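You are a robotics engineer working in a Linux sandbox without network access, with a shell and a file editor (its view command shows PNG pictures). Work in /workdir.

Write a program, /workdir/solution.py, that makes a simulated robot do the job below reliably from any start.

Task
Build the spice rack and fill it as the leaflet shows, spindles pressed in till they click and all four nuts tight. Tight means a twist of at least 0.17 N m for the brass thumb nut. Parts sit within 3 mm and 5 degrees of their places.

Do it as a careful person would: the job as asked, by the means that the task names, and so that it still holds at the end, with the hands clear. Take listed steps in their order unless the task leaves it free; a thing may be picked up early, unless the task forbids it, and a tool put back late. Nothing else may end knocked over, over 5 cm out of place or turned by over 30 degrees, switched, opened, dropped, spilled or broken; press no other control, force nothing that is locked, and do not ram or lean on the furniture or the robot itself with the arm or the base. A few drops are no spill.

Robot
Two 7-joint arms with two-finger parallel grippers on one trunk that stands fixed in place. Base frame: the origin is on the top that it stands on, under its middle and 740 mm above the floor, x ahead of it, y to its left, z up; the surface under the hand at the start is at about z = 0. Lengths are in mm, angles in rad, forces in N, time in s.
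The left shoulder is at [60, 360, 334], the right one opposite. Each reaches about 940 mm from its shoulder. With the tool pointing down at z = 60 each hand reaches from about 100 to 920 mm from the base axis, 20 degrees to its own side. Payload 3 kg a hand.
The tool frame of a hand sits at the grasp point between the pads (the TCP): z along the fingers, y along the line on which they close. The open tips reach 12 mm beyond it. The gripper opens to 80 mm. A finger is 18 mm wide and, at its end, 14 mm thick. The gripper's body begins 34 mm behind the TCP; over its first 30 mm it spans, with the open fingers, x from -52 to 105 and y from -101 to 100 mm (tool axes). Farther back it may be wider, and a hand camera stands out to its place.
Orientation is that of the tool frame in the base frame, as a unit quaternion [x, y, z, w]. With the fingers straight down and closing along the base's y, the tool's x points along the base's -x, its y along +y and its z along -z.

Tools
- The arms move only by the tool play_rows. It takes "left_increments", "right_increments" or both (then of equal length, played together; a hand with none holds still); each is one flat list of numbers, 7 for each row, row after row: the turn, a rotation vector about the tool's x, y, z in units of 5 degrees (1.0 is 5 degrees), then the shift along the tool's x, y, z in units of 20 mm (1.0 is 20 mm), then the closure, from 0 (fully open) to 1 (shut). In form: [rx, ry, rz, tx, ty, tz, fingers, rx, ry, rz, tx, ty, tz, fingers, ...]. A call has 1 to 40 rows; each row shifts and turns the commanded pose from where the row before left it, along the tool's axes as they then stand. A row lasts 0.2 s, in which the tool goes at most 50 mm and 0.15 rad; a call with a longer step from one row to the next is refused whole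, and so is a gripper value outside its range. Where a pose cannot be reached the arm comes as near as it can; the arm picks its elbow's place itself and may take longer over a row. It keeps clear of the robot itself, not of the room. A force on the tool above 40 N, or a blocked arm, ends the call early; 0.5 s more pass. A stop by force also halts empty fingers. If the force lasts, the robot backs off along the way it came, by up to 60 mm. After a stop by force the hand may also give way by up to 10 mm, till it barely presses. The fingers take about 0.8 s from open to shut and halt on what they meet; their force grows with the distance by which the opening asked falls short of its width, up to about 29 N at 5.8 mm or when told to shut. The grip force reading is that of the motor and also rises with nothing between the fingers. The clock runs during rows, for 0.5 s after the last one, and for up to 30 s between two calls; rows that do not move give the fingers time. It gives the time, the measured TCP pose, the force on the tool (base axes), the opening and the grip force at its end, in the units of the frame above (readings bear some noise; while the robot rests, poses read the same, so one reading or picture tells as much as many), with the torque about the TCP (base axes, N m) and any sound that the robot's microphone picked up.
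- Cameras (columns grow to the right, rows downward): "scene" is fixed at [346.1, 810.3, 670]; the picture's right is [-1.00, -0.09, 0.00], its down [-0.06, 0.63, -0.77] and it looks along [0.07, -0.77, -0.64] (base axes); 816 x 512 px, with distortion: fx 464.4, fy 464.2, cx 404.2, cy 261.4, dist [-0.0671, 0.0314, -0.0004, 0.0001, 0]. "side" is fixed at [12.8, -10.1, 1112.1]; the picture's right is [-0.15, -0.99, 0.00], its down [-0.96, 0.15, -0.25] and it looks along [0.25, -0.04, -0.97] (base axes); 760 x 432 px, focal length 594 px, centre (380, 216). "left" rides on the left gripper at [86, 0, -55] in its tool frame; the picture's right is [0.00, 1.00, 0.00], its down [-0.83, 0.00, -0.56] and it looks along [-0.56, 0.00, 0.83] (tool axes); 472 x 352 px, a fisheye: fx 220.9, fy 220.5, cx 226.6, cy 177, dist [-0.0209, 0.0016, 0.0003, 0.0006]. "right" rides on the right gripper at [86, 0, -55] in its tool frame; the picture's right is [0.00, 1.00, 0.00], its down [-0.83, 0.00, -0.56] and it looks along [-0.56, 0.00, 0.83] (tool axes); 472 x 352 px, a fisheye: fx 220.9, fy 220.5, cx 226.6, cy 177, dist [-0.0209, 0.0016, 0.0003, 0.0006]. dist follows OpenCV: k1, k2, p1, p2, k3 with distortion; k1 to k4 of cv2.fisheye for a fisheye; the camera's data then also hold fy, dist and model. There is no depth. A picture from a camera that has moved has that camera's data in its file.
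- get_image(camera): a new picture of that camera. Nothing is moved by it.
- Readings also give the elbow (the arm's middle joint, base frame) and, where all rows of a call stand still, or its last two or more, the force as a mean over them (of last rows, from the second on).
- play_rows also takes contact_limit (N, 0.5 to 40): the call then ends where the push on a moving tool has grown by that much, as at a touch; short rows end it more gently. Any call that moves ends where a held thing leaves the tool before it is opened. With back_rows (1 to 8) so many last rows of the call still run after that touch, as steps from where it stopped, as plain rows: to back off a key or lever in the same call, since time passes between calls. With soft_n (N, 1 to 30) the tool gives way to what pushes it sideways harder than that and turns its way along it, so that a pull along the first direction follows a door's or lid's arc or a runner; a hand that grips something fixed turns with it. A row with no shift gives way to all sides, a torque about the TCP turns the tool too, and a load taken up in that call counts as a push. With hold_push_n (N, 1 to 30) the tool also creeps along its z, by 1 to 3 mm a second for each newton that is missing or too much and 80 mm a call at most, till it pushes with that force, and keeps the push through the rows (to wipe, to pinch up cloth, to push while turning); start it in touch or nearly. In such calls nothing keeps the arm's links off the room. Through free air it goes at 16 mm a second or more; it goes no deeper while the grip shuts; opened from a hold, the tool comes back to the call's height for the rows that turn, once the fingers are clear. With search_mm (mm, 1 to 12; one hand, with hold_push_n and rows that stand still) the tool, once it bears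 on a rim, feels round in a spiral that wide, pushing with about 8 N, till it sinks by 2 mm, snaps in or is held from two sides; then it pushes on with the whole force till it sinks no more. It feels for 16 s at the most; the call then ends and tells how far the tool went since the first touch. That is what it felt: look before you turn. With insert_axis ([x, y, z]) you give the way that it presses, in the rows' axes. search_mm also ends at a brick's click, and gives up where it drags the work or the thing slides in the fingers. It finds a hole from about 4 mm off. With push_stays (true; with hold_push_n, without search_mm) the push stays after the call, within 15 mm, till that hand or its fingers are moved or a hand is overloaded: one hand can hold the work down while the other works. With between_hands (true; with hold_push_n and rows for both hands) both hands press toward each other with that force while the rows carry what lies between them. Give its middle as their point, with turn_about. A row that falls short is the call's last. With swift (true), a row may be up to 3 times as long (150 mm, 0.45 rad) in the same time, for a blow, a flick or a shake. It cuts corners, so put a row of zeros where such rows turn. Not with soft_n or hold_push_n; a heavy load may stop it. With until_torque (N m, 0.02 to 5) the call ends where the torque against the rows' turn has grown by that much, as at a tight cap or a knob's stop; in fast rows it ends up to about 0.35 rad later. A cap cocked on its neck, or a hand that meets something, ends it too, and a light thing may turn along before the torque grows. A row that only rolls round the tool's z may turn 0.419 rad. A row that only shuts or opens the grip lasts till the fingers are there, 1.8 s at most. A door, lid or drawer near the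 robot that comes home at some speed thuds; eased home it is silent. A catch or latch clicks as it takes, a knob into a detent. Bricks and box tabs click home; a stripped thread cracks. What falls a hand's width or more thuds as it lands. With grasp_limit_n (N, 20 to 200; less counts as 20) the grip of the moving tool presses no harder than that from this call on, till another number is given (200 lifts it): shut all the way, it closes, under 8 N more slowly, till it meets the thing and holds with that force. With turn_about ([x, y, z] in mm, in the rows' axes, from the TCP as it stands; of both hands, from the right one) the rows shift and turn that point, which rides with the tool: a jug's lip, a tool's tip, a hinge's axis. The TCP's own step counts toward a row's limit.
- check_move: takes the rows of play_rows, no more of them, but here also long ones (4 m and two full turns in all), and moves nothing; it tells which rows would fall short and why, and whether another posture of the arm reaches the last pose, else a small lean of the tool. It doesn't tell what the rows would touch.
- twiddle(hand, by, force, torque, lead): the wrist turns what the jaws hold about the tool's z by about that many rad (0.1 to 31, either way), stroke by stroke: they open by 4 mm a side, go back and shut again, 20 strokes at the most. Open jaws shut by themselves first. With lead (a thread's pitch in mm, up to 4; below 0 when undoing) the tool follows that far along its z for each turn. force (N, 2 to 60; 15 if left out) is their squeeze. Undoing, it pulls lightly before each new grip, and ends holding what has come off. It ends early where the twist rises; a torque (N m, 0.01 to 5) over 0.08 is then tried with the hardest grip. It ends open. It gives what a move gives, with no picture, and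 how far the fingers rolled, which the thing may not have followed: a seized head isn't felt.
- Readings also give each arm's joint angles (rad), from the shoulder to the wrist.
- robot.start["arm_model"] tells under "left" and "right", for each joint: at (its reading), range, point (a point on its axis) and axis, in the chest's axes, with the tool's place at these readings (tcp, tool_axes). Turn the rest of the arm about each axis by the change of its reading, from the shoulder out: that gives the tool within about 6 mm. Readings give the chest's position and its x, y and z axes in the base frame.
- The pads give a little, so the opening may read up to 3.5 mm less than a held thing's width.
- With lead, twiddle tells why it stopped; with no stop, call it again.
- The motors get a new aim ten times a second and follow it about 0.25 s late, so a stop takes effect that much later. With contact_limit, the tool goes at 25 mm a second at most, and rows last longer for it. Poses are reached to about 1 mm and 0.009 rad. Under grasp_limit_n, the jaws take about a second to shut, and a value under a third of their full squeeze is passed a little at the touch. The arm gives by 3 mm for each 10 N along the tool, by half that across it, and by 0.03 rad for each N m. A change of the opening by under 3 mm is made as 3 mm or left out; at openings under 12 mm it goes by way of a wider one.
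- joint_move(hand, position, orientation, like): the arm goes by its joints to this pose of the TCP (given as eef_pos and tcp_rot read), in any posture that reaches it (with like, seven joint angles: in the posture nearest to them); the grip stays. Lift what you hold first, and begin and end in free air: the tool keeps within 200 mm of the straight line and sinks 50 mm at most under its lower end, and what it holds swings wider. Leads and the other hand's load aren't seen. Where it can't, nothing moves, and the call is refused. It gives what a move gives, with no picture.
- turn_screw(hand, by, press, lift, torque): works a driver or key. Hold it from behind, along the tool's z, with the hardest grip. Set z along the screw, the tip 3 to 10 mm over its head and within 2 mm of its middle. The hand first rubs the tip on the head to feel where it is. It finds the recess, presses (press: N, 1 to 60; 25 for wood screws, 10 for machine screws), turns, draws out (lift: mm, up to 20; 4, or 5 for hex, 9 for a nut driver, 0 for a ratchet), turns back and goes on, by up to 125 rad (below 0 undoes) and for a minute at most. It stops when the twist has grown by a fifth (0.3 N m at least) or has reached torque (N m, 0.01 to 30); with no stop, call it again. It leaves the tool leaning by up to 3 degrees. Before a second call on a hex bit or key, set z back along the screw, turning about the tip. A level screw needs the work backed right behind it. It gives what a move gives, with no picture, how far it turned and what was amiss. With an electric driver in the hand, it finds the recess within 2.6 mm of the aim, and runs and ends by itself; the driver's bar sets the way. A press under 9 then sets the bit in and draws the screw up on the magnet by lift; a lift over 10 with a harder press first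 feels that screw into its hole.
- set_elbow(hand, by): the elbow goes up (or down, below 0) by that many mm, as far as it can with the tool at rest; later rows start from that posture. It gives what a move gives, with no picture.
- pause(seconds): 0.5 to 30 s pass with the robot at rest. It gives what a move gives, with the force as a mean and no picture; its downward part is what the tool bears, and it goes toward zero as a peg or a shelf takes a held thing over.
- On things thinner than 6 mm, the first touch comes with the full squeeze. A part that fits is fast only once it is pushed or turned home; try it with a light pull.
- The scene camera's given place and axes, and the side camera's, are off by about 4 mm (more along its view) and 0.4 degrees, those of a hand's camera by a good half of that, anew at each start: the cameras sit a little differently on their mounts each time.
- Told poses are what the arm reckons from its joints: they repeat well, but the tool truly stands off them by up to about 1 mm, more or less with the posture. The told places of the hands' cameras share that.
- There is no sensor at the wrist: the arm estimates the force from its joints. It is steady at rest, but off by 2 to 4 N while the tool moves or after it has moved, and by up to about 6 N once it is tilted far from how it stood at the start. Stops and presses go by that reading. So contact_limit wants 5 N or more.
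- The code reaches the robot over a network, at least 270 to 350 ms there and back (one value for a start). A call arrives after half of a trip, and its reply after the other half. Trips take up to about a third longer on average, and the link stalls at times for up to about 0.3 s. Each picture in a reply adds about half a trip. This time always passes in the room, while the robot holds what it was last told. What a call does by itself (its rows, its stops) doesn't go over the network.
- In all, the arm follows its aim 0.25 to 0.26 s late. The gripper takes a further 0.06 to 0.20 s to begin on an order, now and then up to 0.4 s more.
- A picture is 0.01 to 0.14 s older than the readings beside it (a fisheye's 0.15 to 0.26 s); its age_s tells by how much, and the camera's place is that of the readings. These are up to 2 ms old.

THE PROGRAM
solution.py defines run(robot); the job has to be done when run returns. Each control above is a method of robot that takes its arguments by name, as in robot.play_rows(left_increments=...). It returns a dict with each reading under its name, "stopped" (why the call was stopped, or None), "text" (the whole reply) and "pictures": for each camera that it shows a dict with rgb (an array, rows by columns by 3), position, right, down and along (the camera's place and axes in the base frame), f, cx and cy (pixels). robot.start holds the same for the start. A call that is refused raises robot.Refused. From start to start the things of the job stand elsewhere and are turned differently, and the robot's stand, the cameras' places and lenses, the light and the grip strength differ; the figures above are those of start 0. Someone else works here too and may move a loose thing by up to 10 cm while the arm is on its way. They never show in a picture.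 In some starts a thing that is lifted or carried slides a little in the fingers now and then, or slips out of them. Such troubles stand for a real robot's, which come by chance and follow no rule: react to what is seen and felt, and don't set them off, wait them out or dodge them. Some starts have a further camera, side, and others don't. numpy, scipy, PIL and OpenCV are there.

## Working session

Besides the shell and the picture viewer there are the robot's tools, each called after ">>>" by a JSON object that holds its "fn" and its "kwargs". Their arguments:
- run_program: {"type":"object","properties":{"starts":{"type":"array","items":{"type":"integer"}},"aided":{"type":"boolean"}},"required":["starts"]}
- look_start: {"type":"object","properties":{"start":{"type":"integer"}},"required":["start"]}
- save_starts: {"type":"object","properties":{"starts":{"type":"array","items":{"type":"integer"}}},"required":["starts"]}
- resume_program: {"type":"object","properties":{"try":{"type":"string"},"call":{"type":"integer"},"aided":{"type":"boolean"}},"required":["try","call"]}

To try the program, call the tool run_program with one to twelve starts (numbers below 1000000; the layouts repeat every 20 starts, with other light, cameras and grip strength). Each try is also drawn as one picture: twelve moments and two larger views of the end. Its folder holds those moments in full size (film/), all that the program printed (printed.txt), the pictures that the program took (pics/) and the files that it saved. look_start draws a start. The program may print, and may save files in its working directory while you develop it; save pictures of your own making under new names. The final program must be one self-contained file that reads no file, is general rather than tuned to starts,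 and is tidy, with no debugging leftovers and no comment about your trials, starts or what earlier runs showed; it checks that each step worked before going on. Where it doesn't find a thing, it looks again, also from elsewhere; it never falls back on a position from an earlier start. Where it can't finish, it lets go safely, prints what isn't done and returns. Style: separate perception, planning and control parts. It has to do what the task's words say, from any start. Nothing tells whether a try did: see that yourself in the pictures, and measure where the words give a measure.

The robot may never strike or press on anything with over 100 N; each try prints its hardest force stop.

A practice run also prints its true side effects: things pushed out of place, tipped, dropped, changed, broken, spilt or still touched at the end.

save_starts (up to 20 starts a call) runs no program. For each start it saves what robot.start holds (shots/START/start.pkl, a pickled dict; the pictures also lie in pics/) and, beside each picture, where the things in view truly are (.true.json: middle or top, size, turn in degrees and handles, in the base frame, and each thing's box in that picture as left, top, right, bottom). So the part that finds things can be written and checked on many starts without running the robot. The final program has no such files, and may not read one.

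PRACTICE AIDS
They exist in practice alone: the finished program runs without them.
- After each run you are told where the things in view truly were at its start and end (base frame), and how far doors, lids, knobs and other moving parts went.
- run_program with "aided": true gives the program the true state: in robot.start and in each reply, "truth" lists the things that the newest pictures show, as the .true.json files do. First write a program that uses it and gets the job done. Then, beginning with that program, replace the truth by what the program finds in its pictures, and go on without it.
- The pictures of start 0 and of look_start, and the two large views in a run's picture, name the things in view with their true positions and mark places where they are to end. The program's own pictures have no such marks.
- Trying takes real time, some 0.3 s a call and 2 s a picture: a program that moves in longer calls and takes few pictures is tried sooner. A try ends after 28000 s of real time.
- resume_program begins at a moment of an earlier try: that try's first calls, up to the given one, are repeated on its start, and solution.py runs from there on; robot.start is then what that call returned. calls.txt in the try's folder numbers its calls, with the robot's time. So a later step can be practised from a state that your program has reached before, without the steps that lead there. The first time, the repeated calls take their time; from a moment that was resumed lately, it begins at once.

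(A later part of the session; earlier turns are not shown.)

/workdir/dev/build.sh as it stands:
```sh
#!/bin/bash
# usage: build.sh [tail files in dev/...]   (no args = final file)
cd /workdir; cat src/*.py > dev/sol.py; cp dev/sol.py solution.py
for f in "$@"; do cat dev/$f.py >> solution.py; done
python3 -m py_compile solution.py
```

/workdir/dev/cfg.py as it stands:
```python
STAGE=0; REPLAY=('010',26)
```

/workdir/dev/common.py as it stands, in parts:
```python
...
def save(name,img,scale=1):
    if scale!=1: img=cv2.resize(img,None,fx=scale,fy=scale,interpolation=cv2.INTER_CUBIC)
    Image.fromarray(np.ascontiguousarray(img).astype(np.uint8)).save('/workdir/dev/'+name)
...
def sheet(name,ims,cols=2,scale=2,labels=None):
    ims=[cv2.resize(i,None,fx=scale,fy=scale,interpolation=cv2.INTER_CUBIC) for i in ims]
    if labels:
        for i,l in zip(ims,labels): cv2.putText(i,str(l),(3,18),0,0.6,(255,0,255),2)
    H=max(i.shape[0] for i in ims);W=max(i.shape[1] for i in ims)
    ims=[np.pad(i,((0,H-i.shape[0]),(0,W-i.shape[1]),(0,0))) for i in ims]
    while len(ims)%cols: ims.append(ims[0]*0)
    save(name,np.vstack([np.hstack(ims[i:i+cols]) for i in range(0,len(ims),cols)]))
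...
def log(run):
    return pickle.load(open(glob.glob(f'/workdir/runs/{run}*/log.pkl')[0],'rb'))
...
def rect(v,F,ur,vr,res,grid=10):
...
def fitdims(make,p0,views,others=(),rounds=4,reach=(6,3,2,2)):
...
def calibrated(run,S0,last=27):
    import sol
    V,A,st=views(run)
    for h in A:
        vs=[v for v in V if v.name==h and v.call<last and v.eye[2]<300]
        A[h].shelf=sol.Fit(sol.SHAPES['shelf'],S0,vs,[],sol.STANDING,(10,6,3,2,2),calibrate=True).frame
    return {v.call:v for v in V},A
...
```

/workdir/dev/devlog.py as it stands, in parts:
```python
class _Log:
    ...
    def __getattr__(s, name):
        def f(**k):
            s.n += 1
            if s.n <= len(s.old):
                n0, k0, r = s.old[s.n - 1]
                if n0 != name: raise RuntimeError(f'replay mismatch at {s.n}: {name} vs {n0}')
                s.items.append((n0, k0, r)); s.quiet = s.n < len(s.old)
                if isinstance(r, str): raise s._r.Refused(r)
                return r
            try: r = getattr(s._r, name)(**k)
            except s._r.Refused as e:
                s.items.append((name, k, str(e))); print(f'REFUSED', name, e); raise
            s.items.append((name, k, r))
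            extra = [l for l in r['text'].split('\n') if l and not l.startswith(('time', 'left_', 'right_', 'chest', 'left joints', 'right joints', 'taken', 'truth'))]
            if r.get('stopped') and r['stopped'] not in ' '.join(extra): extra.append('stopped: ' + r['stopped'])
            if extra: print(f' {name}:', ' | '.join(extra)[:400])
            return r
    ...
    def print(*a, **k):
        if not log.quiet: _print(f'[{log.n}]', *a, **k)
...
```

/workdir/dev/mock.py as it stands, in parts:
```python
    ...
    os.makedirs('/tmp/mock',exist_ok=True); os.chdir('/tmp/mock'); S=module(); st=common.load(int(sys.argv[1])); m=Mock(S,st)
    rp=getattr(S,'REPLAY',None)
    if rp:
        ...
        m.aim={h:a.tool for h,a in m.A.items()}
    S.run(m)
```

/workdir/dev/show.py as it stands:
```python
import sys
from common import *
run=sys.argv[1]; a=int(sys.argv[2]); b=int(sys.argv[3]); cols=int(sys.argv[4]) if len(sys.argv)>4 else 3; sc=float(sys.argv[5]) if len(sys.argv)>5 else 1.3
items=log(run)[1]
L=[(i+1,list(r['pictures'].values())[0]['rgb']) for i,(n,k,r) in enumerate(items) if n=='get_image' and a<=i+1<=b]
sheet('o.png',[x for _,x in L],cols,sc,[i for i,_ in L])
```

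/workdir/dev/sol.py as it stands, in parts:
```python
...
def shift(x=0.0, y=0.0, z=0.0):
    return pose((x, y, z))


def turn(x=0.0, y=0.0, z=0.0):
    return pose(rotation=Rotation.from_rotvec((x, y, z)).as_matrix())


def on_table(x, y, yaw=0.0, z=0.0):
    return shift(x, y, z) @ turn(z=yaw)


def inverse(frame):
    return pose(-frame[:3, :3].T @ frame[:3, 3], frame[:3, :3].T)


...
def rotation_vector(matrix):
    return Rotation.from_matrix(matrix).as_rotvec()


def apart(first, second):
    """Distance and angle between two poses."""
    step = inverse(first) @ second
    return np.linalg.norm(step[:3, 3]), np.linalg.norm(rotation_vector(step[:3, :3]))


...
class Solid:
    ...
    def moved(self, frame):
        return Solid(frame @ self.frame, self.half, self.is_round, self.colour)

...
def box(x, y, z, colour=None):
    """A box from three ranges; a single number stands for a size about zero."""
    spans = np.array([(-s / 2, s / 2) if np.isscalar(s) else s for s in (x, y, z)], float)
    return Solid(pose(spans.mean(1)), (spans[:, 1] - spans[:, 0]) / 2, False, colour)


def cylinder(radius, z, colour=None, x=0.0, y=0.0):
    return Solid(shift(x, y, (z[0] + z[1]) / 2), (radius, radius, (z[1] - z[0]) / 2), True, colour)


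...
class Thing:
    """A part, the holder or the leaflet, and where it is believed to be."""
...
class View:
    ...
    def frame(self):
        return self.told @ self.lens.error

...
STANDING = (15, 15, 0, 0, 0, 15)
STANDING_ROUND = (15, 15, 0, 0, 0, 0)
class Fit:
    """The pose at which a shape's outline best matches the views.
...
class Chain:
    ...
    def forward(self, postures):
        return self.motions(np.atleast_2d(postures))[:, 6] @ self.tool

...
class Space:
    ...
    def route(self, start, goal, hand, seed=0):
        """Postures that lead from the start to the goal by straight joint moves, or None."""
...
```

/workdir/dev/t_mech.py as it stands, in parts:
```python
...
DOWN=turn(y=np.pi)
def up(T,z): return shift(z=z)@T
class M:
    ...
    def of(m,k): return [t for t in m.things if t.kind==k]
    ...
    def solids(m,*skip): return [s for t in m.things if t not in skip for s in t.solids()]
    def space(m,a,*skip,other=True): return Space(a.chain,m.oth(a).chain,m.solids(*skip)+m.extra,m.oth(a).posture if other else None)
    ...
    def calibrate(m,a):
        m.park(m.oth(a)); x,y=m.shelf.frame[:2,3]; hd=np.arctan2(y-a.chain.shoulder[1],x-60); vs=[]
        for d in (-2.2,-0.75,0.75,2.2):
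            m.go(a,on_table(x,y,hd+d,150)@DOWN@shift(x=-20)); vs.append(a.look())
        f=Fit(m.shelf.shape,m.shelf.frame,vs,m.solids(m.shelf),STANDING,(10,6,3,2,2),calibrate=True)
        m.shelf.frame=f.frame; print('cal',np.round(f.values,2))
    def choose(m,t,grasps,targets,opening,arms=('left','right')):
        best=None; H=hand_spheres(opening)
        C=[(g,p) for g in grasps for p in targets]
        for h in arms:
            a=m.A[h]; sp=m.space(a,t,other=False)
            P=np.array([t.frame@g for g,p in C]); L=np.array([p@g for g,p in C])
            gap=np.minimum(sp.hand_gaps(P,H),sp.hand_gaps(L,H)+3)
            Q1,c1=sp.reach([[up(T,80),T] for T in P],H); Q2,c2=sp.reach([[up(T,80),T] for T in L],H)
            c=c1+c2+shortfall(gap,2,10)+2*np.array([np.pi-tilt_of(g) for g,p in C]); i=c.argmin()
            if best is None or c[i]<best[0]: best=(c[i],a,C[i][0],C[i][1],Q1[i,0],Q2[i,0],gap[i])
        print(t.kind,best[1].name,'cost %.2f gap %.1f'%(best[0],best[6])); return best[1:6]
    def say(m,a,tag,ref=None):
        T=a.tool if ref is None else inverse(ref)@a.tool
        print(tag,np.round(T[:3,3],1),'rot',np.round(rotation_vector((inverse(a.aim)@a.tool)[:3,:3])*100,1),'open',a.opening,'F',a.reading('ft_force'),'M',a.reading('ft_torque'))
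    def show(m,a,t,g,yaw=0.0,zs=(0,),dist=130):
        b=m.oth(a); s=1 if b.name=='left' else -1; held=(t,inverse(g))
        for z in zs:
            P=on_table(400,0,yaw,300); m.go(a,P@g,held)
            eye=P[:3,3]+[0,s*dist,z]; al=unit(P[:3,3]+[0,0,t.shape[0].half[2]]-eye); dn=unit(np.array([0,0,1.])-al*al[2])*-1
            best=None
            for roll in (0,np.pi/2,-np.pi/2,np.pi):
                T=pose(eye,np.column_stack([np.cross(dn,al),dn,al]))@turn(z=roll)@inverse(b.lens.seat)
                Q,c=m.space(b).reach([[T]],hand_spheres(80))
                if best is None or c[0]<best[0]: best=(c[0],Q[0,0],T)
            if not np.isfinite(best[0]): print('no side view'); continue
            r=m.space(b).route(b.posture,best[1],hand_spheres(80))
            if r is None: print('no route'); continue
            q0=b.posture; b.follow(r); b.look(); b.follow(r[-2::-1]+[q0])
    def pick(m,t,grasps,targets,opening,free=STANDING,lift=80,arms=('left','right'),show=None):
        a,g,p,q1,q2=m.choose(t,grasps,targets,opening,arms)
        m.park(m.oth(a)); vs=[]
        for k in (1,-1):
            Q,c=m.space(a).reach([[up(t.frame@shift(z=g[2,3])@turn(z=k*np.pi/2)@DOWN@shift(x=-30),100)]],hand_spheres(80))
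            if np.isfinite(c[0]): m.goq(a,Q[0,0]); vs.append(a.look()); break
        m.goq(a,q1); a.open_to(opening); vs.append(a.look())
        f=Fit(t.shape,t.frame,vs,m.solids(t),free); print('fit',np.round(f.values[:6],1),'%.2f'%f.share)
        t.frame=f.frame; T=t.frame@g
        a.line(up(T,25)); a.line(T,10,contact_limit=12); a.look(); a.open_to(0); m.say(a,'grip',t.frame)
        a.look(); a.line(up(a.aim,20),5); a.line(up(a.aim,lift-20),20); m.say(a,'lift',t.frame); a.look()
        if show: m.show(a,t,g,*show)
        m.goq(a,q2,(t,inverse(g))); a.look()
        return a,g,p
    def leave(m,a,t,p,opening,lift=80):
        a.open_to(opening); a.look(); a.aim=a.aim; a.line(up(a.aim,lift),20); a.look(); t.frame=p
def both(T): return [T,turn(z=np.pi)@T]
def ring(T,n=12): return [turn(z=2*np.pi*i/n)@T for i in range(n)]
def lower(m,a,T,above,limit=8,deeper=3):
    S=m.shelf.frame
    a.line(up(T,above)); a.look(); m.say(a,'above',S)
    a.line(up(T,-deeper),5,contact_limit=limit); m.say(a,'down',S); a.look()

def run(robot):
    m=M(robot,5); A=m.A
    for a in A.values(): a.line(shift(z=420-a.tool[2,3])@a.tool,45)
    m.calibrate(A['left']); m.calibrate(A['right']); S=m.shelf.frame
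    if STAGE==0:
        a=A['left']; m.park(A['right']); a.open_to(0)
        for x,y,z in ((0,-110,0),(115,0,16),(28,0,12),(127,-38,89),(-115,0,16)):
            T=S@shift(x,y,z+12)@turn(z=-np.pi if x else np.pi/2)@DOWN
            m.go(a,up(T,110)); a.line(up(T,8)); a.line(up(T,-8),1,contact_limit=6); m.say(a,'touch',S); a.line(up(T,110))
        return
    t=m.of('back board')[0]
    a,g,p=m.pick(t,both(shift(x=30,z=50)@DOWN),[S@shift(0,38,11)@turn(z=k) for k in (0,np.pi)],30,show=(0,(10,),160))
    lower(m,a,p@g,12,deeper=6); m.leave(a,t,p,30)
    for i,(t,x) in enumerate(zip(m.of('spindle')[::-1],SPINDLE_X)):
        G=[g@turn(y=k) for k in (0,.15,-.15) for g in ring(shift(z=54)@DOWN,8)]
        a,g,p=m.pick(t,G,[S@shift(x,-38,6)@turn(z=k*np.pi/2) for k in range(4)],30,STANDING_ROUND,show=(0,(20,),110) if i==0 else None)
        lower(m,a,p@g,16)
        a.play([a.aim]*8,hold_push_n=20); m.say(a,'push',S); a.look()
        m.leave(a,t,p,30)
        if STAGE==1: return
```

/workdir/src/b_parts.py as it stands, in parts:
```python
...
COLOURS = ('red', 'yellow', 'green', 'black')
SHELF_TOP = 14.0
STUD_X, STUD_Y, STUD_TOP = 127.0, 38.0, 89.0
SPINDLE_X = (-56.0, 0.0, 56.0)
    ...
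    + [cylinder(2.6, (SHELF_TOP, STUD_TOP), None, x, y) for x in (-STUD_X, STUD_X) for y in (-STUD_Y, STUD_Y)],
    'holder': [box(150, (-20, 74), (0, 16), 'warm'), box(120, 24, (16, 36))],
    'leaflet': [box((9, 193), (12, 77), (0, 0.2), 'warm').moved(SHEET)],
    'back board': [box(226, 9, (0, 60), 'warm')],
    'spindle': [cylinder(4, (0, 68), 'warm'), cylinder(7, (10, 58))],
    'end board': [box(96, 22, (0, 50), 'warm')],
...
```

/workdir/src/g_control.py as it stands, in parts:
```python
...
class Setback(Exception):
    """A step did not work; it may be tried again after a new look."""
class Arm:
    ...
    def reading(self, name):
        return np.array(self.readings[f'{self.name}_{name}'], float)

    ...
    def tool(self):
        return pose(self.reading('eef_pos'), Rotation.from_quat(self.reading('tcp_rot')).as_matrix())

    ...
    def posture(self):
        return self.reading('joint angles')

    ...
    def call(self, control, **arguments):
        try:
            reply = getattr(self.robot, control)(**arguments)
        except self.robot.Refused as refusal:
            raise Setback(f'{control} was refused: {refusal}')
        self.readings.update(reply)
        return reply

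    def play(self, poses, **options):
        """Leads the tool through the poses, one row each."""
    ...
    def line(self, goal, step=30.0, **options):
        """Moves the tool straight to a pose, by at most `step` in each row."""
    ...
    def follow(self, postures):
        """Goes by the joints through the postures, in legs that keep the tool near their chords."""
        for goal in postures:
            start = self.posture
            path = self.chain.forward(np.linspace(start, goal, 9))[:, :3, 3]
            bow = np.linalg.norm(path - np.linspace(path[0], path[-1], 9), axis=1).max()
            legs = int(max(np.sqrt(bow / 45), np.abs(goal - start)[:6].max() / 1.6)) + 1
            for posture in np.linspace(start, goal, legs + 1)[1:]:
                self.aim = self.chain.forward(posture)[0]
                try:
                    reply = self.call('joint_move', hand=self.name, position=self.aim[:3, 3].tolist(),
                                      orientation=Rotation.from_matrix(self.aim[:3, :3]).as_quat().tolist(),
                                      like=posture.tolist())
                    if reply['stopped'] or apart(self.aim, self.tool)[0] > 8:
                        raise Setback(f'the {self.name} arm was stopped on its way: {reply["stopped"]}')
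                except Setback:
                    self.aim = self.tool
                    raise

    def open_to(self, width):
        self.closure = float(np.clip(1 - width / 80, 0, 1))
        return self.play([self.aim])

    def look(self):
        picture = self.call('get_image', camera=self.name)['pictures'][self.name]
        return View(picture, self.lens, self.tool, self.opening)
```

```bash
cd /workdir; python3 - <<'EOF'
p='src/b_parts.py'; s=open(p).read()
s=s.replace("SHELF_TOP = 14.0","SHELF_TOP = 18.0")
open(p,'w').write(s)
p='src/g_control.py'; s=open(p).read()
a=s.index("                self.aim = self.chain.forward(posture)[0]"); b=s.index("    def open_to")
s=s[:a]+'''                tool = self.chain.forward(posture)[0]
                try:
                    reply = self.call('joint_move', hand=self.name, position=tool[:3, 3].tolist(), like=posture.tolist(),
                                      orientation=Rotation.from_matrix(tool[:3, :3]).as_quat().tolist())
                    self.aim = tool
                except Setback:
                    way = self.chain.forward(np.linspace(self.posture, posture, 60))
                    pace = max(apart(*pair)[0] / 35 + apart(*pair)[1] / 0.12 for pair in zip(way, way[1:]))
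                    reply = self.play(way[::-max(int(1 / max(pace, 0.01)), 1)][::-1])
                if reply['stopped'] or apart(tool, self.tool)[0] > 8:
                    self.aim = self.tool
                    raise Setback(f'the {self.name} arm was stopped on its way: {reply["stopped"]}')

'''+s[b:]
open(p,'w').write(s)
s=open('dev/t_mech.py').read()
s=s[:s.index("def run(robot):")]
s=s.replace("m.shelf.frame=f.frame; print('cal',np.round(f.values,2))","m.shelf.frame=f.frame; a.shelf=f.frame; print('cal',np.round(f.values[6:],2))")
s=s.replace("def lower(m,a,T,above,limit=8,deeper=3):\n    S=m.shelf.frame\n","def lower(m,a,T,above,limit=8,deeper=3):\n    S=a.shelf\n")
s=s.replace("        return a,g,p\n","        return a,g,a.shelf@inverse(m.shelf.frame)@p\n")
s=s.replace("'rot',np.round(rotation_vector((inverse(a.aim)@a.tool)[:3,:3])*100,1),'open',a.opening,'F',a.reading('ft_force'),'M',a.reading('ft_torque'))","'r',np.round(rotation_vector((inverse(a.aim)@a.tool)[:3,:3])*100,1),'o',a.opening,'F',a.reading('ft_force'))")
s=s.replace("; m.say(a,'lift',t.frame)","").replace("; m.say(a,'above',S)","")
s+='''
def run(robot):
    m=M(robot,5); A=m.A
    for a in A.values(): a.line(shift(z=420-a.tool[2,3])@a.tool,45)
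    m.calibrate(A['left']); m.calibrate(A['right']); S=m.shelf.frame
    t=m.of('back board')[0]
    a,g,p=m.pick(t,both(shift(x=30,z=50)@DOWN),[S@shift(0,38,12)@turn(z=k) for k in (0,np.pi)],30)
    lower(m,a,p@g,12,deeper=6); m.leave(a,t,p,30)
    for i,(t,x) in enumerate(zip(m.of('spindle')[::-1],SPINDLE_X)):
        G=[g@turn(y=k) for k in (0,.15,-.15,.3,-.3) for g in ring(shift(z=54)@DOWN,8)]
        a,g,p=m.pick(t,G,[S@shift(x,-38,8)@turn(z=k*np.pi/2) for k in range(4)],30,STANDING_ROUND,show=(0,(20,),110) if i==0 else None)
        lower(m,a,p@g,16)
        a.play([a.aim]*8,hold_push_n=20); m.say(a,'push',S); a.look()
        m.leave(a,t,p,30)
        if STAGE==1: return
'''
open('dev/t_mech.py','w').write(s)
s=open('dev/devlog.py').read()
s=s.replace("'taken', 'truth'","'taken', 'truth', 'stops so far'").replace("' | '.join(extra)[:400]","' | '.join(extra).replace('the commanded pose now lies on the row\\'s line, as far along as the tool got','').replace('the force on the tool changed by as much as was asked;','touch')[:400]")
open('dev/devlog.py','w').write(s)
EOF
cd dev; echo "STAGE=1; REPLAY=('010',26)" > cfg.py; ./build.sh t_mech cfg devlog; python3 mock.py 5 | cut -c1-150 | tail -4
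```

```text
[61] grip [-0.  -0.1 54. ] r [0. 0. 0.] o 0.0 F [-0.1 -1.6 -0.9]
[82] down [-56.1 -38.   59. ] r [ 0. -0.  0.] o 0.0 F [-0.1 -1.6 -0.9]
[84] push [-56.1 -38.   59. ] r [ 0. -0.  0.] o 0.0 F [-0.1 -1.6 -0.9]
[89] calls 89 real time 3, cpu 4
```

>>> {"fn": "resume_program", "kwargs": {"try": "010_start5", "call": 26}}

```text
start 5: the program ran to its end; ended at 142 s after 64 calls; force stops 0; side effects: none; picture: runs/014_start5/film.png
truly, at the start (base frame, mm): rack shelf board middle [304.0, -175.0, 45.0], turned 91.0 degrees; end board middle [219.0, 65.0, 25.0], turned -4.0 degrees; end board middle [211.0, -658.0, 25.0], turned 65.0 degrees; bored rail middle [169.0, 200.0, 5.0], turned 2.0 degrees; grooved rail middle [463.0, 222.0, 5.0], turned -10.0 degrees; back board middle [365.0, -500.0, 46.0], turned 16.0 degrees; paprika jar middle [435.0, -293.0, 46.0], turned 48.0 degrees; turmeric jar middle [454.0, 82.0, 46.0], turned -27.0 degrees; oregano jar middle [196.0, -395.0, 46.0], turned -108.0 degrees; pepper jar middle [483.0, -92.0, 46.0], turned 116.0 degrees; gallery spindle middle [304.0, -467.0, 40.0], turned -74.0 degrees; gallery spindle middle [352.0, -454.0, 40.0], turned -74.0 degrees; gallery spindle middle [400.0, -440.0, 40.0], turned -74.0 degrees; brass thumb nut middle [326.0, 96.0, 9.0], turned 74.0 degrees; brass thumb nut middle [368.0, 42.0, 9.0], turned 121.0 degrees; brass thumb nut middle [64.0, 112.0, 9.0], turned 78.0 degrees
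truly, at the end (base frame, mm): rack shelf board middle [303.0, -175.0, 45.0], turned 91.0 degrees; end board middle [219.0, 65.0, 25.0], turned -4.0 degrees; end board middle [211.0, -658.0, 25.0], turned 65.0 degrees; bored rail middle [169.0, 200.0, 5.0], turned 2.0 degrees; grooved rail middle [463.0, 222.0, 5.0], turned -10.0 degrees; back board middle [265.0, -175.0, 42.0], turned 91.0 degrees; paprika jar middle [435.0, -293.0, 46.0], turned 48.0 degrees; turmeric jar middle [454.0, 82.0, 46.0], turned -27.0 degrees; oregano jar middle [196.0, -395.0, 46.0], turned -108.0 degrees; pepper jar middle [483.0, -92.0, 46.0], turned 116.0 degrees; gallery spindle middle [304.0, -468.0, 40.0], turned -74.0 degrees; gallery spindle middle [352.0, -454.0, 40.0], turned -74.0 degrees; gallery spindle middle [342.0, -230.0, 42.0], turned -88.0 degrees; brass thumb nut middle [326.0, 96.0, 9.0], turned 74.0 degrees; brass thumb nut middle [368.0, 42.0, 9.0], turned 121.0 degrees; brass thumb nut middle [64.0, 112.0, 9.0], turned 78.0 degrees
[26] cal [ 0.51 -0.55 -2.5  -0.63  0.33  0.2  -0.33]
[26] back board right cost 1.77 gap 17.1
[32] fit [ 0.9 -0.2  0.   0.   0.   0. ] 0.92
[36] grip [30.1 -0.2 49.8] r [-0.4 -0.3 -0.1] o 8.6 F [-2.3 -1.2 -1. ]
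[46]  play_rows: stopped in row 4 (right hand): touch 
[46] down [30.6 37.9 63.2] r [0. 0. 0.] o 8.6 F [ 0.1 -0.5  2. ]
[51] spindle right cost 0.93 gap 11.2
[57] fit [-1.8 -0.4  0.   0.   0.   0. ] 1.00
[61] grip [-0.1 -0.1 53.8] r [-0.   0.2  0.1] o 12.8 F [ 0.7 -0.6 -0.8]
[71] REFUSED joint_move it found no way there; nothing moved
[83]  play_rows: stopped in row 3 (right hand): touch 
[83] down [-55.6 -38.   71.2] r [0. 0. 0.] o 12.8 F [ 0.3 -1.9 -1.3]
[85]  play_rows: heard: snap
[85] push [-55.8 -35.   61.6] r [ 0.  -0.6  0. ] o 12.8 F [ 0.8 -5.  22.5]
[90] calls 90 real time 49, cpu 4
```

```bash
cd /workdir/dev; python3 show.py 014 56 90 3 1.3
```

```text
(no output)
```

View /workdir/dev/o.png

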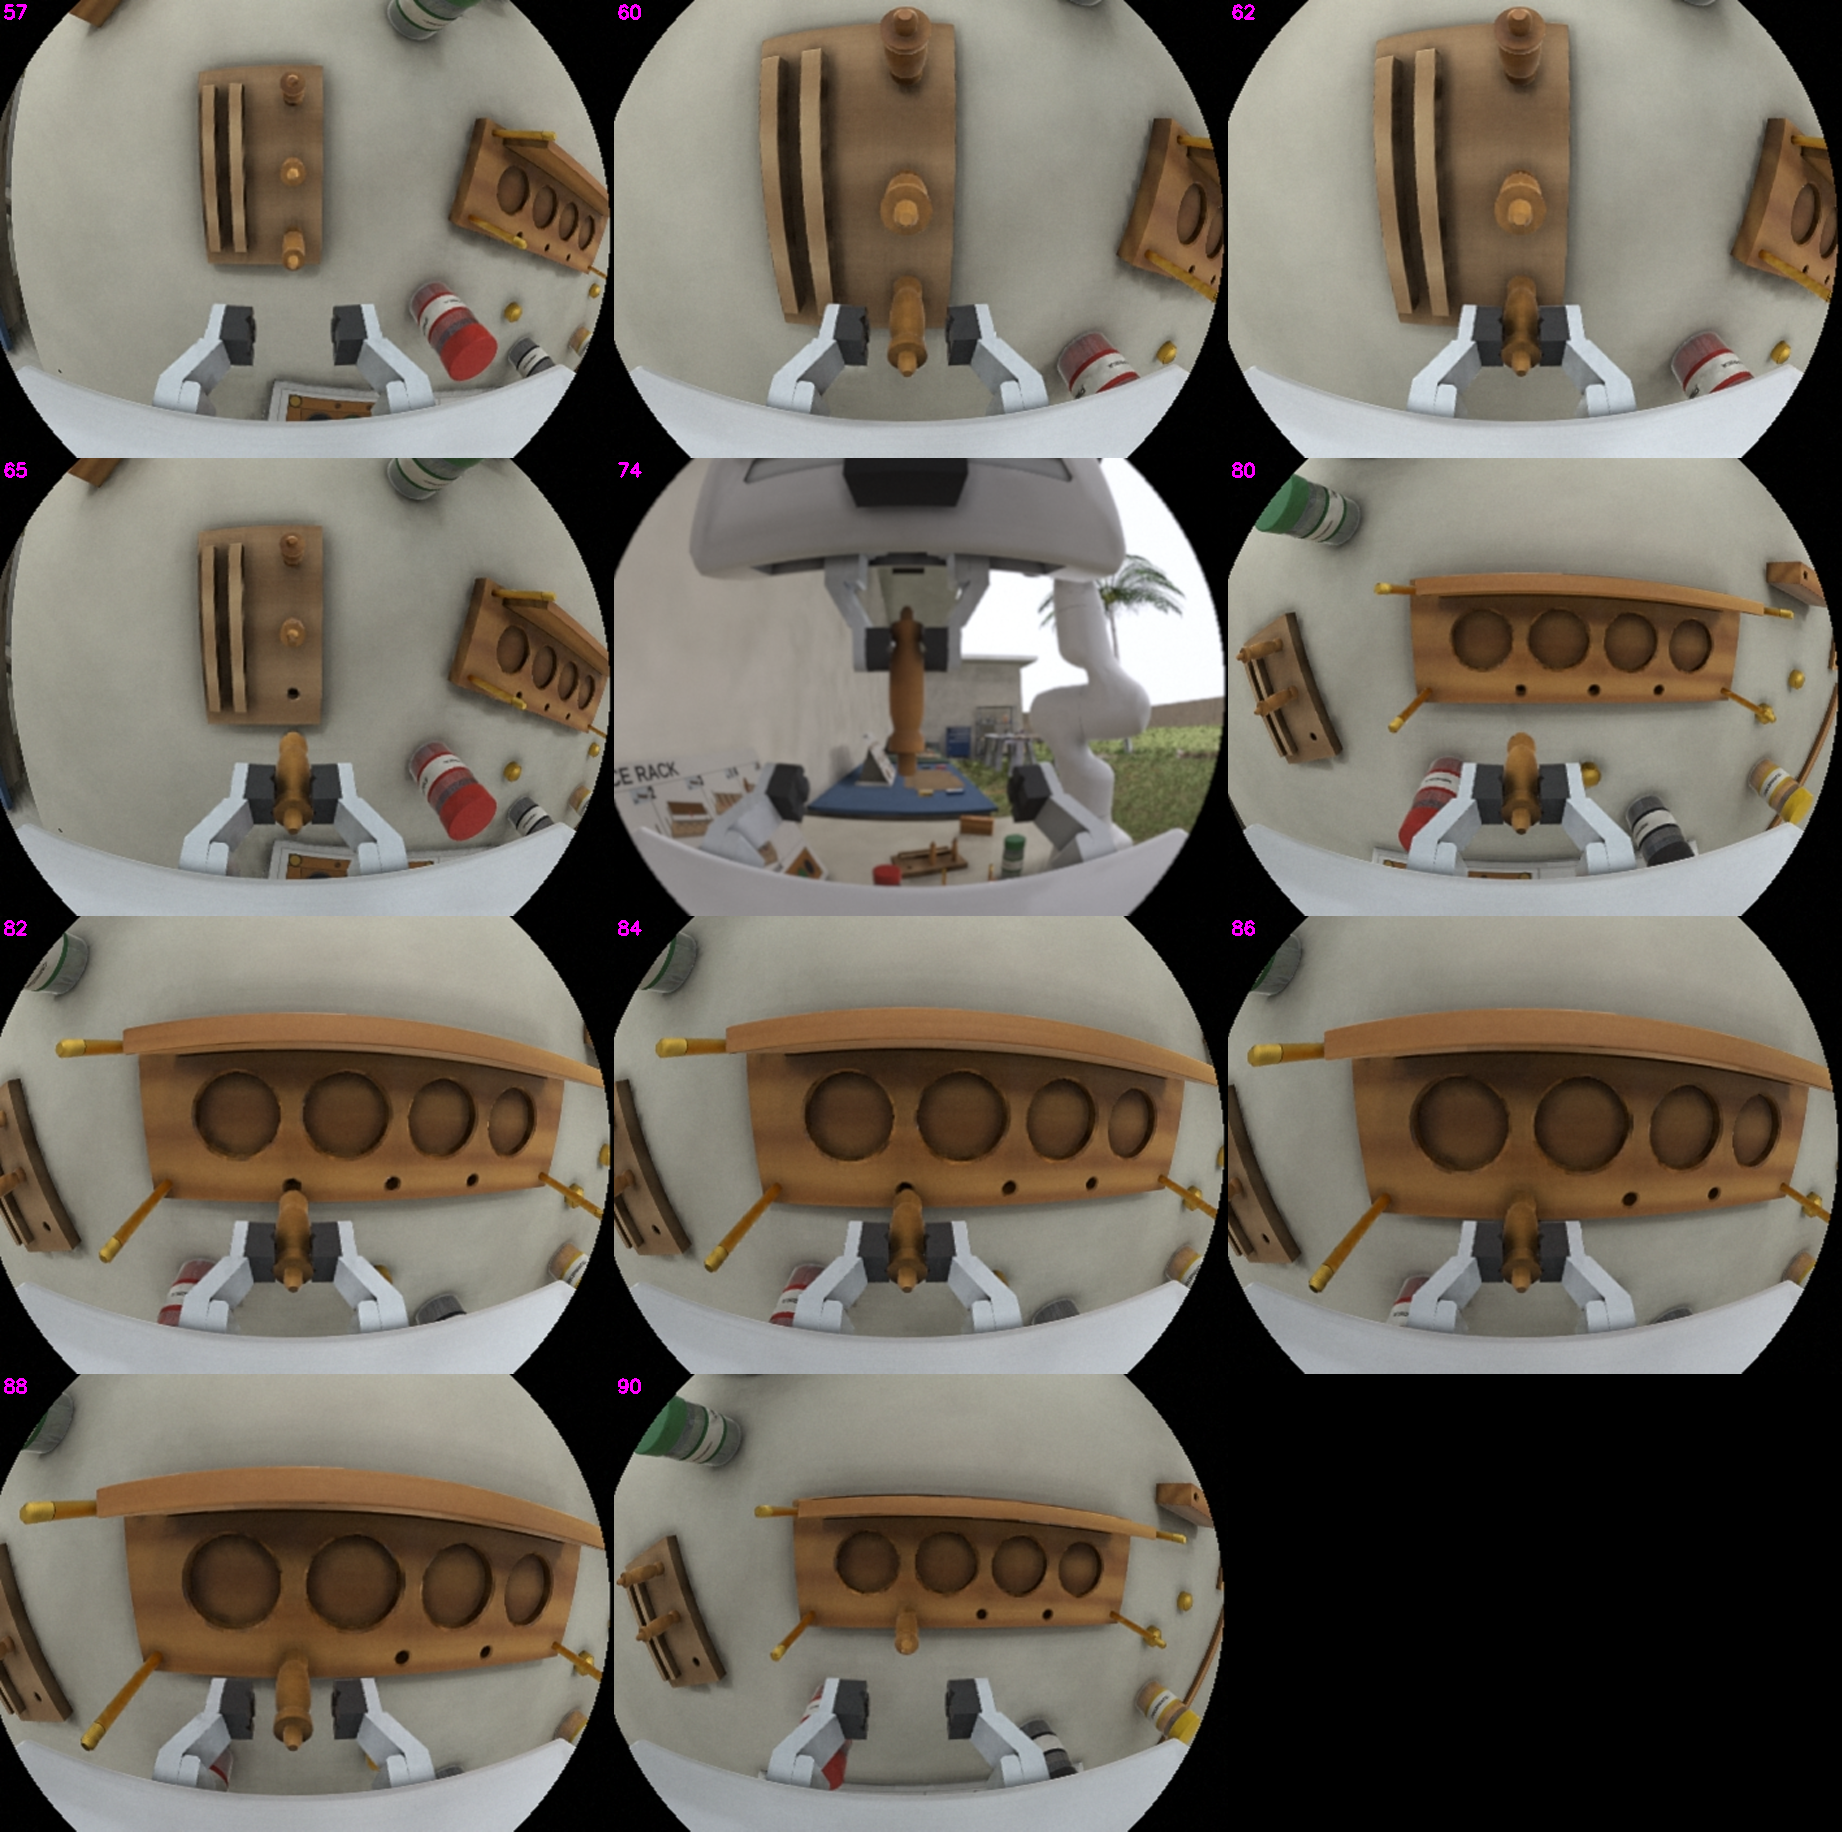

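```bash
cd /workdir/dev; cat > a1.py <<'EOF'
from common import *
from sol import *
V,A=calibrated('014',on_table(304,-175,np.radians(91)))
H=on_table(365.3,-499.6,np.radians(15.9))
ims=[rect(V[74],shift(400,0,300)@turn(x=np.pi/2),(-20,20),(-10,80),0.12,5)]
ims.append(rect(V[65],H@shift(z=16)@turn(z=np.pi/2),(-30,85),(-85,85),0.227))
ims.append(rect(V[65],H@shift(z=34)@turn(z=np.pi/2),(-30,30),(-85,85),0.227))
ims.append(rect(V[80],A['right'].shelf@shift(z=18)@turn(z=np.pi/2),(-55,55),(-85,85),0.227))
sheet('o.png',ims[:1],1,1); save('o.png',np.hstack([i[:745] for i in ims]))
print(fitdims(lambda p:[box(p[0],(p[1],p[2]),(0,p[3]),'warm').moved(H@shift(p[4]))],[150,-20,74,16,0],[V[k] for k in (29,32,35,54,57,60,65,80) if k in V],[box(130,30,(16,76)).moved(H)]+[cylinder(8,(16,76),None,x,48).moved(H) for x in(-50,0,50)]))
EOF
python3 a1.py
```

```text
(array([149.95, -21.29,  68.68,  15.79,  -0.47]), 0.18)
```

View /workdir/dev/o.png

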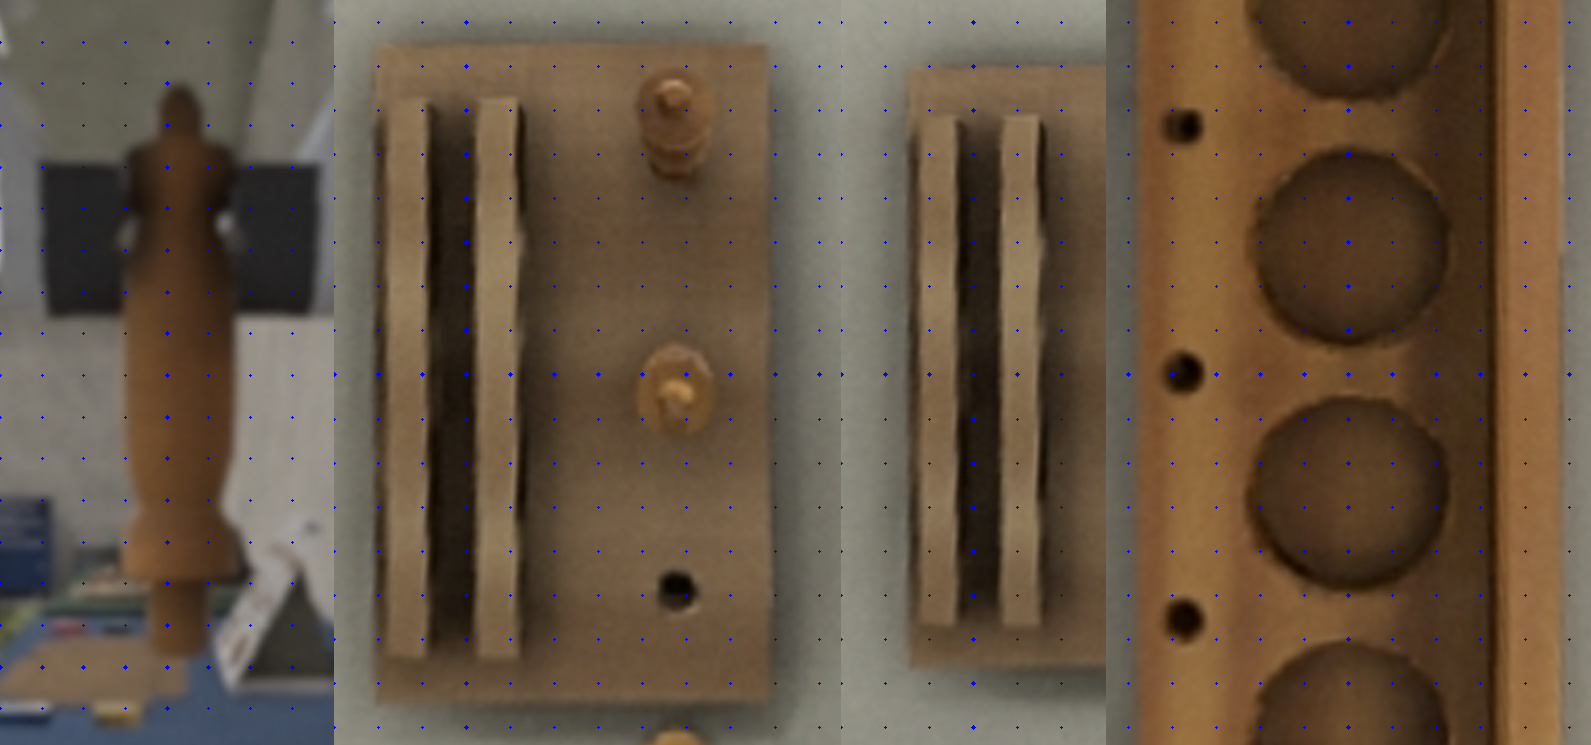

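```bash
cd /workdir; python3 - <<'EOF'
p='src/b_parts.py'; s=open(p).read()
s=s.replace("[box(150, (-20, 74), (0, 16), 'warm'), box(120, 24, (16, 36))]","[box(150, (-21, 69), (0, 16), 'warm'), box(120, 27, (16, 38))]")
s=s.replace("[cylinder(4, (0, 68), 'warm'), cylinder(7, (10, 58))]","[cylinder(7, (10, 61), 'warm'), cylinder(3.5, (0, 10), 'warm'), cylinder(2.5, (61, 67), 'warm')]")
open(p,'w').write(s)
s=open('dev/t_mech.py').read()
s=s.replace("        t.frame=f.frame; T=t.frame@g\n","""        t.frame=f.frame
        if t.kind=='spindle' and a.robot.n>90:
            h=m.of('holder')[0]; f=Fit(h.shape,h.frame,vs,m.solids(h),STANDING); h.frame=f.frame
            x=np.round((inverse(h.frame)@t.frame)[0,3]/50)*50; new=(h.frame@shift(x,48,6))[:3,3]; print('holder',np.round(new-t.frame[:3,3],1)); t.frame[:3,3]=new
        T=t.frame@g
""")
s=s.replace("""        lower(m,a,p@g,16)
        a.play([a.aim]*8,hold_push_n=20); m.say(a,'push',S); a.look()
""","""        if i==1:
            for ax in (0,1):
                out=[]
                for d in (-3,-2,-1,1,2,3):
                    off=a.shelf[:3,ax]*d; T=shift(*off)@p@g
                    a.line(up(T,14)); r=a.line(up(T,5),2,contact_limit=6); L=inverse(a.shelf)@a.tool@inverse(g); out.append(np.round(L[:3,3]-[0,-38,18],1).tolist()); a.line(up(a.aim,8))
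                print(out)
        lower(m,a,p@g,16)
        if i==0: a.play([a.aim]*8,hold_push_n=20)
        else: a.line(up(p@g,-10),2,contact_limit=25)
        m.say(a,'push',a.shelf); a.look()
""")
s=s.replace("        if STAGE==1: return\n","""    for t,x in zip(m.of('end board'),(127,-127)):
        G=[g@turn(y=k) for k in (0,.15,-.15,.3,-.3) for g in both(shift(z=44)@DOWN)]
        a,g,p=m.pick(t,G,[S@shift(x,0,18)@turn(z=k*np.pi/2) for k in (1,-1)],44,lift=100,show=(0,(-50,),110) if x>0 else None)
        lower(m,a,p@g,76); m.leave(a,t,p,36)
    if STAGE==2: return
""")
s=s.replace("[[up(T,80),T] for T in L]","[[up(T,80 if t.kind!='end board' else 100),T] for T in L]")
open('dev/t_mech.py','w').write(s)
s=open('dev/devlog.py').read()
s=s.replace("            if extra: print(","            extra = [e for e in extra if 'by as much as was asked' not in e or not globals().get('NOTOUCH')]\n            if extra: print(")
open('dev/devlog.py','w').write(s)
EOF
cd dev; echo "STAGE=2; NOTOUCH=1; REPLAY=('014',90)" > cfg.py; ./build.sh t_mech cfg devlog; python3 mock.py 5 | cut -c1-150 | grep -v "grip\|down\|push"
```

```text
Traceback (most recent call last):
  File "/workdir/solution.py", line 1062, in run
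    try: _run(log)
         ~~~~^^^^^
  File "/workdir/solution.py", line 1001, in run
    a,g,p=m.pick(t,G,[S@shift(x,-38,8)@turn(z=k*np.pi/2) for k in range(4)],30,STANDING_ROUND,show=(0,(20,),110) if i==0 else None)
          ~~~~~~^^^^^^^^^^^^^^^^^^^^^^^^^^^^^^^^^^^^^^^^^^^^^^^^^^^^^^^^^^^^^^^^^^^^^^^^^^^^^^^^^^^^^^^^^^^^^^^^^^^^^^^^^^^^^^^^^^^
  File "/workdir/solution.py", line 979, in pick
    if show: m.show(a,t,g,*show)
             ~~~~~~^^^^^^^^^^^^^
  File "/workdir/solution.py", line 963, in show
    q0=b.posture; b.follow(r); b.look(); b.follow(r[-2::-1]+[q0])
                  ~~~~~~~~^^^
  File "/workdir/solution.py", line 886, in follow
    raise Setback(f'the {self.name} arm was stopped on its way: {reply["stopped"]}')
S.Setback: the left arm was stopped on its way: None
```

```bash
cd /workdir/dev; python3 - <<'EOF'
s=open('t_mech.py').read()
s=s[:s.index("def run(robot):")]
s=s.replace(" and a.robot.n>90","")
s+='''
def resume(robot):
    rd=dict(robot.start); st=common.log('010')[0]; robot.start=st
    m=M(robot,5); m.rd.update({k:v for k,v in rd.items() if k.startswith(('left_','right_'))})
    V,B=common.calibrated('010',m.shelf.frame)
    for h,a in m.A.items(): a.lens=B[h].lens; a.shelf=B[h].shelf; a.aim=a.tool; a.closure=0 if a.opening>78 else 1-a.opening/80
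    m.shelf.frame=B['right'].shelf
    return m
def reshelf(m,a):
    v=a.look(); others=[t for t in m.things if t is not m.shelf]
    f=Fit(m.shelf.shape,a.shelf,[v],m.solids(m.shelf),STANDING,(4,2,2)); print('shelf',np.round(f.values[[0,1,5]],1),f.count); return f.frame
def run(robot):
    m=resume(robot); A=m.A; S=m.shelf.frame; step=0
    def todo():
        nonlocal step; step+=1
        return FIRST<=step<=LAST
    t=m.of('back board')[0]; t.frame=S@shift(0,38,12)
    for i,(t,x) in enumerate(zip(m.of('spindle')[::-1],SPINDLE_X)):
      if not todo(): t.frame=S@shift(x,-38,8)
      else:
        G=[g@turn(y=k) for k in (0,.15,-.15,.3,-.3) for g in ring(shift(z=54)@DOWN,8)]
        a,g,p=m.pick(t,G,[S@shift(x,-38,8)@turn(z=k*np.pi/2) for k in range(4)],30,STANDING_ROUND)
        old=a.shelf; a.shelf=reshelf(m,a); p=a.shelf@inverse(old)@p
        if i==1:
            for ax in (0,1):
                out=[]
                for d in (-3,-2,-1,1,2,3):
                    off=a.shelf[:3,ax]*d; T=shift(*off)@p@g
                    a.line(up(T,14)); r=a.line(up(T,5),2,contact_limit=6); L=inverse(a.shelf)@a.tool@inverse(g); out.append(np.round(L[:3,3]-[0,-38,18],1).tolist()); a.line(up(a.aim,8))
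                print(out)
        lower(m,a,p@g,16)
        a.line(up(p@g,-10),2,contact_limit=25)
        m.say(a,'push',a.shelf); a.look()
        m.leave(a,t,p,30)
    for t,x in zip(m.of('end board'),(127,-127)):
      if not todo(): t.frame=S@shift(x,0,18)@turn(z=np.pi/2)
      else:
        G=[g@turn(y=k) for k in (0,.15,-.15,.3,-.3) for g in both(shift(z=44)@DOWN)]
        a,g,p=m.pick(t,G,[S@shift(x,0,18)@turn(z=k*np.pi/2) for k in (1,-1)],44,lift=100,show=(0,(-50,),110) if x>0 else None)
        old=a.shelf; a.shelf=reshelf(m,a); p=a.shelf@inverse(old)@p
        lower(m,a,p@g,76); m.leave(a,t,p,36)
'''
open('t_mech.py','w').write(s)
s=open('mock.py').read()
s=s.replace("rp=getattr(S,'REPLAY',None)","rp=getattr(S,'REPLAY',None) or getattr(S,'FROM',None)")
s=s.replace("    S.run(m)","    if getattr(S,'FROM',None): m.start={**st,**m.rd}\n    S.run(m)")
open('mock.py','w').write(s)
EOF
echo "FIRST,LAST=2,5; NOTOUCH=1; FROM=('014',90)" > cfg.py; ./build.sh t_mech cfg devlog; python3 mock.py 5 | cut -c1-150 | grep -v "grip\|down\|push\|fit\|shelf"; tail -3 ../runs/014*/calls.txt
```

```text
[0] spindle right cost 0.81 gap 17.1
[5] holder [-0.2  0.1 -0. ]
[35] [[-3.0, 0.0, -5.0], [-2.0, 0.0, -5.0], [-1.0, 0.0, -5.0], [1.0, 0.0, -5.0], [2.0, 0.0, -5.0], [3.0, 0.0, -5.0]]
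[53] [[-0.0, -3.0, -5.0], [-0.0, -2.0, -5.0], [-0.0, -1.0, -5.0], [-0.0, 1.0, -5.0], [-0.0, 2.0, -5.0], [-0.0, 3.0, -5.0]]
[63] spindle right cost 1.64 gap 18.0
[70] holder [-0.3 -0.6 -0. ]
[92] end board right cost 0.07 gap 14.2
[106] no route
[117] end board right cost 2.38 gap 6.5
[145] calls 145 real time 4, cpu 5
87 139.4 s get_image
88 141.5 s play_rows
89 141.8 s get_image
```

>>> {"fn": "resume_program", "kwargs": {"try": "014_start5", "call": 89}}

```text
start 5: the program ran to its end; ended at 343 s after 144 calls; force stops 0; side effects: none; picture: runs/015_start5/film.png
truly, at the start (base frame, mm): rack shelf board middle [304.0, -175.0, 45.0], turned 91.0 degrees; end board middle [219.0, 65.0, 25.0], turned -4.0 degrees; end board middle [211.0, -658.0, 25.0], turned 65.0 degrees; bored rail middle [169.0, 200.0, 5.0], turned 2.0 degrees; grooved rail middle [463.0, 222.0, 5.0], turned -10.0 degrees; back board middle [365.0, -500.0, 46.0], turned 16.0 degrees; paprika jar middle [435.0, -293.0, 46.0], turned 48.0 degrees; turmeric jar middle [454.0, 82.0, 46.0], turned -27.0 degrees; oregano jar middle [196.0, -395.0, 46.0], turned -108.0 degrees; pepper jar middle [483.0, -92.0, 46.0], turned 116.0 degrees; gallery spindle middle [304.0, -467.0, 40.0], turned -74.0 degrees; gallery spindle middle [352.0, -454.0, 40.0], turned -74.0 degrees; gallery spindle middle [400.0, -440.0, 40.0], turned -74.0 degrees; brass thumb nut middle [326.0, 96.0, 9.0], turned 74.0 degrees; brass thumb nut middle [368.0, 42.0, 9.0], turned 121.0 degrees; brass thumb nut middle [64.0, 112.0, 9.0], turned 78.0 degrees
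truly, at the end (base frame, mm): rack shelf board middle [304.0, -175.0, 45.0], turned 93.0 degrees; end board middle [298.0, -48.0, 43.0], turned 93.0 degrees; end board middle [310.0, -302.0, 43.0], turned 92.0 degrees; bored rail middle [169.0, 200.0, 5.0], turned 2.0 degrees; grooved rail middle [463.0, 222.0, 5.0], turned -10.0 degrees; back board middle [266.0, -176.0, 42.0], turned 93.0 degrees; paprika jar middle [435.0, -293.0, 46.0], turned 48.0 degrees; turmeric jar middle [454.0, 82.0, 46.0], turned -27.0 degrees; oregano jar middle [196.0, -395.0, 46.0], turned -108.0 degrees; pepper jar middle [483.0, -92.0, 46.0], turned 116.0 degrees; gallery spindle middle [340.0, -117.0, 42.0], turned -87.0 degrees; gallery spindle middle [342.0, -173.0, 42.0], turned 2.0 degrees; gallery spindle middle [345.0, -229.0, 42.0], turned -88.0 degrees; brass thumb nut middle [326.0, 96.0, 9.0], turned 74.0 degrees; brass thumb nut middle [368.0, 42.0, 9.0], turned 121.0 degrees; brass thumb nut middle [64.0, 112.0, 9.0], turned 78.0 degrees
[0] spindle right cost 0.81 gap 17.1
[5] fit [0. 0. 0. 0. 0. 0.] 0.00
[5] holder [-0.6  0.2 -0. ]
[9] grip [-0.3  0.3 53.9] r [-0.1  0.1 -0.1] o 12.8 F [ 1.2 -1.   0. ]
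[17] shelf [ 1.1 -0.   0.9] 118
[35] [[-2.9, -0.6, -0.4], [-1.2, 0.2, -3.2], [-2.0, 0.4, -4.7], [-0.6, 0.5, -2.8], [2.9, -0.1, -0.4], [2.4, -0.1, -0.4]]
[53] [[0.4, -3.2, -0.4], [-0.4, -1.3, -1.3], [0.2, -1.5, -1.1], [-0.3, 1.3, -1.7], [-0.2, 2.5, -4.5], [0.3, 2.5, -3.2]]
[56] down [ -0.4 -37.3  70.6] r [0. 0. 0.] o 12.8 F [ 0.5 -1.7 -3.9]
[58]  play_rows: heard: snap
[58] push [  0.5 -38.1  61.7] r [0. 0. 0.] o 12.8 F [-1.9 -2.1 -1.6]
[63] spindle right cost 1.64 gap 18.0
[70] fit [0. 0. 0. 0. 0. 0.] 0.00
[70] holder [-0.  -0.3 -0. ]
[74] grip [ 0.1  0.6 53.4] r [-0.1 -0.1 -0.2] o 12.8 F [-0.5 -1.1  0.6]
[82] shelf [-1.1 -0.5  0.1] 112
[85]  play_rows: heard: snap
[85] down [ 55.6 -38.4  61.5] r [0. 0. 0.] o 12.8 F [ 0.2 -4.3  3.3]
[87] push [ 55.8 -38.8  61.4] r [0. 0. 0.] o 12.8 F [ 0.7 -3.3  0.9]
[92] end board right cost 0.07 gap 14.2
[97] fit [ 0.9 -0.3  0.   0.   0.   0.4] 0.83
[101] grip [ 0.4 -0.5 44. ] r [0.1 0.1 0. ] o 21.6 F [-0.4 -0.3  1.6]
[106] no route
[109] shelf [-2.1  0.3  0.5] 154
[112] down [127.6  -0.8  62. ] r [0. 0. 0.] o 21.6 F [-2.  -0.5  1.5]
[117] end board right cost 2.38 gap 6.5
[124] fit [ 0.2  0.   0.   0.   0.  -0. ] 0.95
[128] grip [ 0.3 -0.5 43.4] r [ 0.  -0.2  0. ] o 21.6 F [-0.8 -2.3  0.9]
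[136] shelf [1.3 0.9 0.4] 137
[139] down [-127.5   -0.7   61.3] r [0. 0. 0.] o 21.6 F [-1.1 -1.8 -0.2]
[144] calls 144 real time 142, cpu 8
```

```bash
cd /workdir/dev; cat >> t_mech.py <<'EOF'
    for k,y in (('grooved rail',38),('bored rail',-38)):
      t=m.of(k)[0]
      if not todo(): t.frame=S@shift(0,y,68)
      else:
        G=[g@turn(y=k) for k in (0,.15,-.15) for x in (0,) for g in both(shift(x=x,z=13.5)@DOWN)]
        a,g,p=m.pick(t,G,[S@shift(0,y,68)@turn(z=k*np.pi) for k in (0,1)],40,lift=100,show=(0,(-70,),130))
        old=a.shelf; a.shelf=reshelf(m,a); p=a.shelf@inverse(old)@p
        lower(m,a,p@g,26); m.leave(a,t,p,36)
    m.things.append(Thing('nut',on_table(414,-173)))
    for t,(x,y) in zip(m.of('nut'),((127,38),(127,-38),(-127,-38),(-127,38))):
      if not todo(): t.frame=S@shift(x,y,78)
      else:
        a,g,p=m.pick(t,ring(shift(z=14)@DOWN,8),[S@shift(x,y,78)@turn(z=k*np.pi/4) for k in range(8)],40,STANDING_ROUND,lift=100,show=(0,(-20,),90) if step==8 else None)
        old=a.shelf; a.shelf=reshelf(m,a); p=a.shelf@inverse(old)@p
        lower(m,a,p@g,16,6)
        if STOP: return
EOF
python3 - <<'EOF'
s=open('t_mech.py').read()
s=s.replace("            r=m.space(b).route(","            r=m.space(b,t).route(")
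s=s.replace("    m.shelf.frame=B['right'].shelf\n","    m.shelf.frame=B['right'].shelf\n    D=on_table(*SHELF[:2],np.radians(SHELF[2]))@inverse(m.shelf.frame); m.shelf.frame=D@m.shelf.frame\n    for a in m.A.values(): a.shelf=D@a.shelf\n")
open('t_mech.py','w').write(s)
EOF
echo "FIRST,LAST=6,8; NOTOUCH=1; STOP=1; SHELF=(304,-175,92.6); FROM=('015',144)" > cfg.py; ./build.sh t_mech cfg devlog; python3 mock.py 5 | cut -c1-150 | grep -v "grip\|down\|push\|fit\|shelf"; tail -1 ../runs/015*/calls.txt
```

```text
[0] grooved rail left cost 0.11 gap 15.2
[20] no route
[32] bored rail right cost 0.96 gap 17.3
[53] no route
[65] nut left cost 0.08 gap 15.0
[84] no route
[91] calls 91 real time 15, cpu 15
233 342.4 s get_image
```

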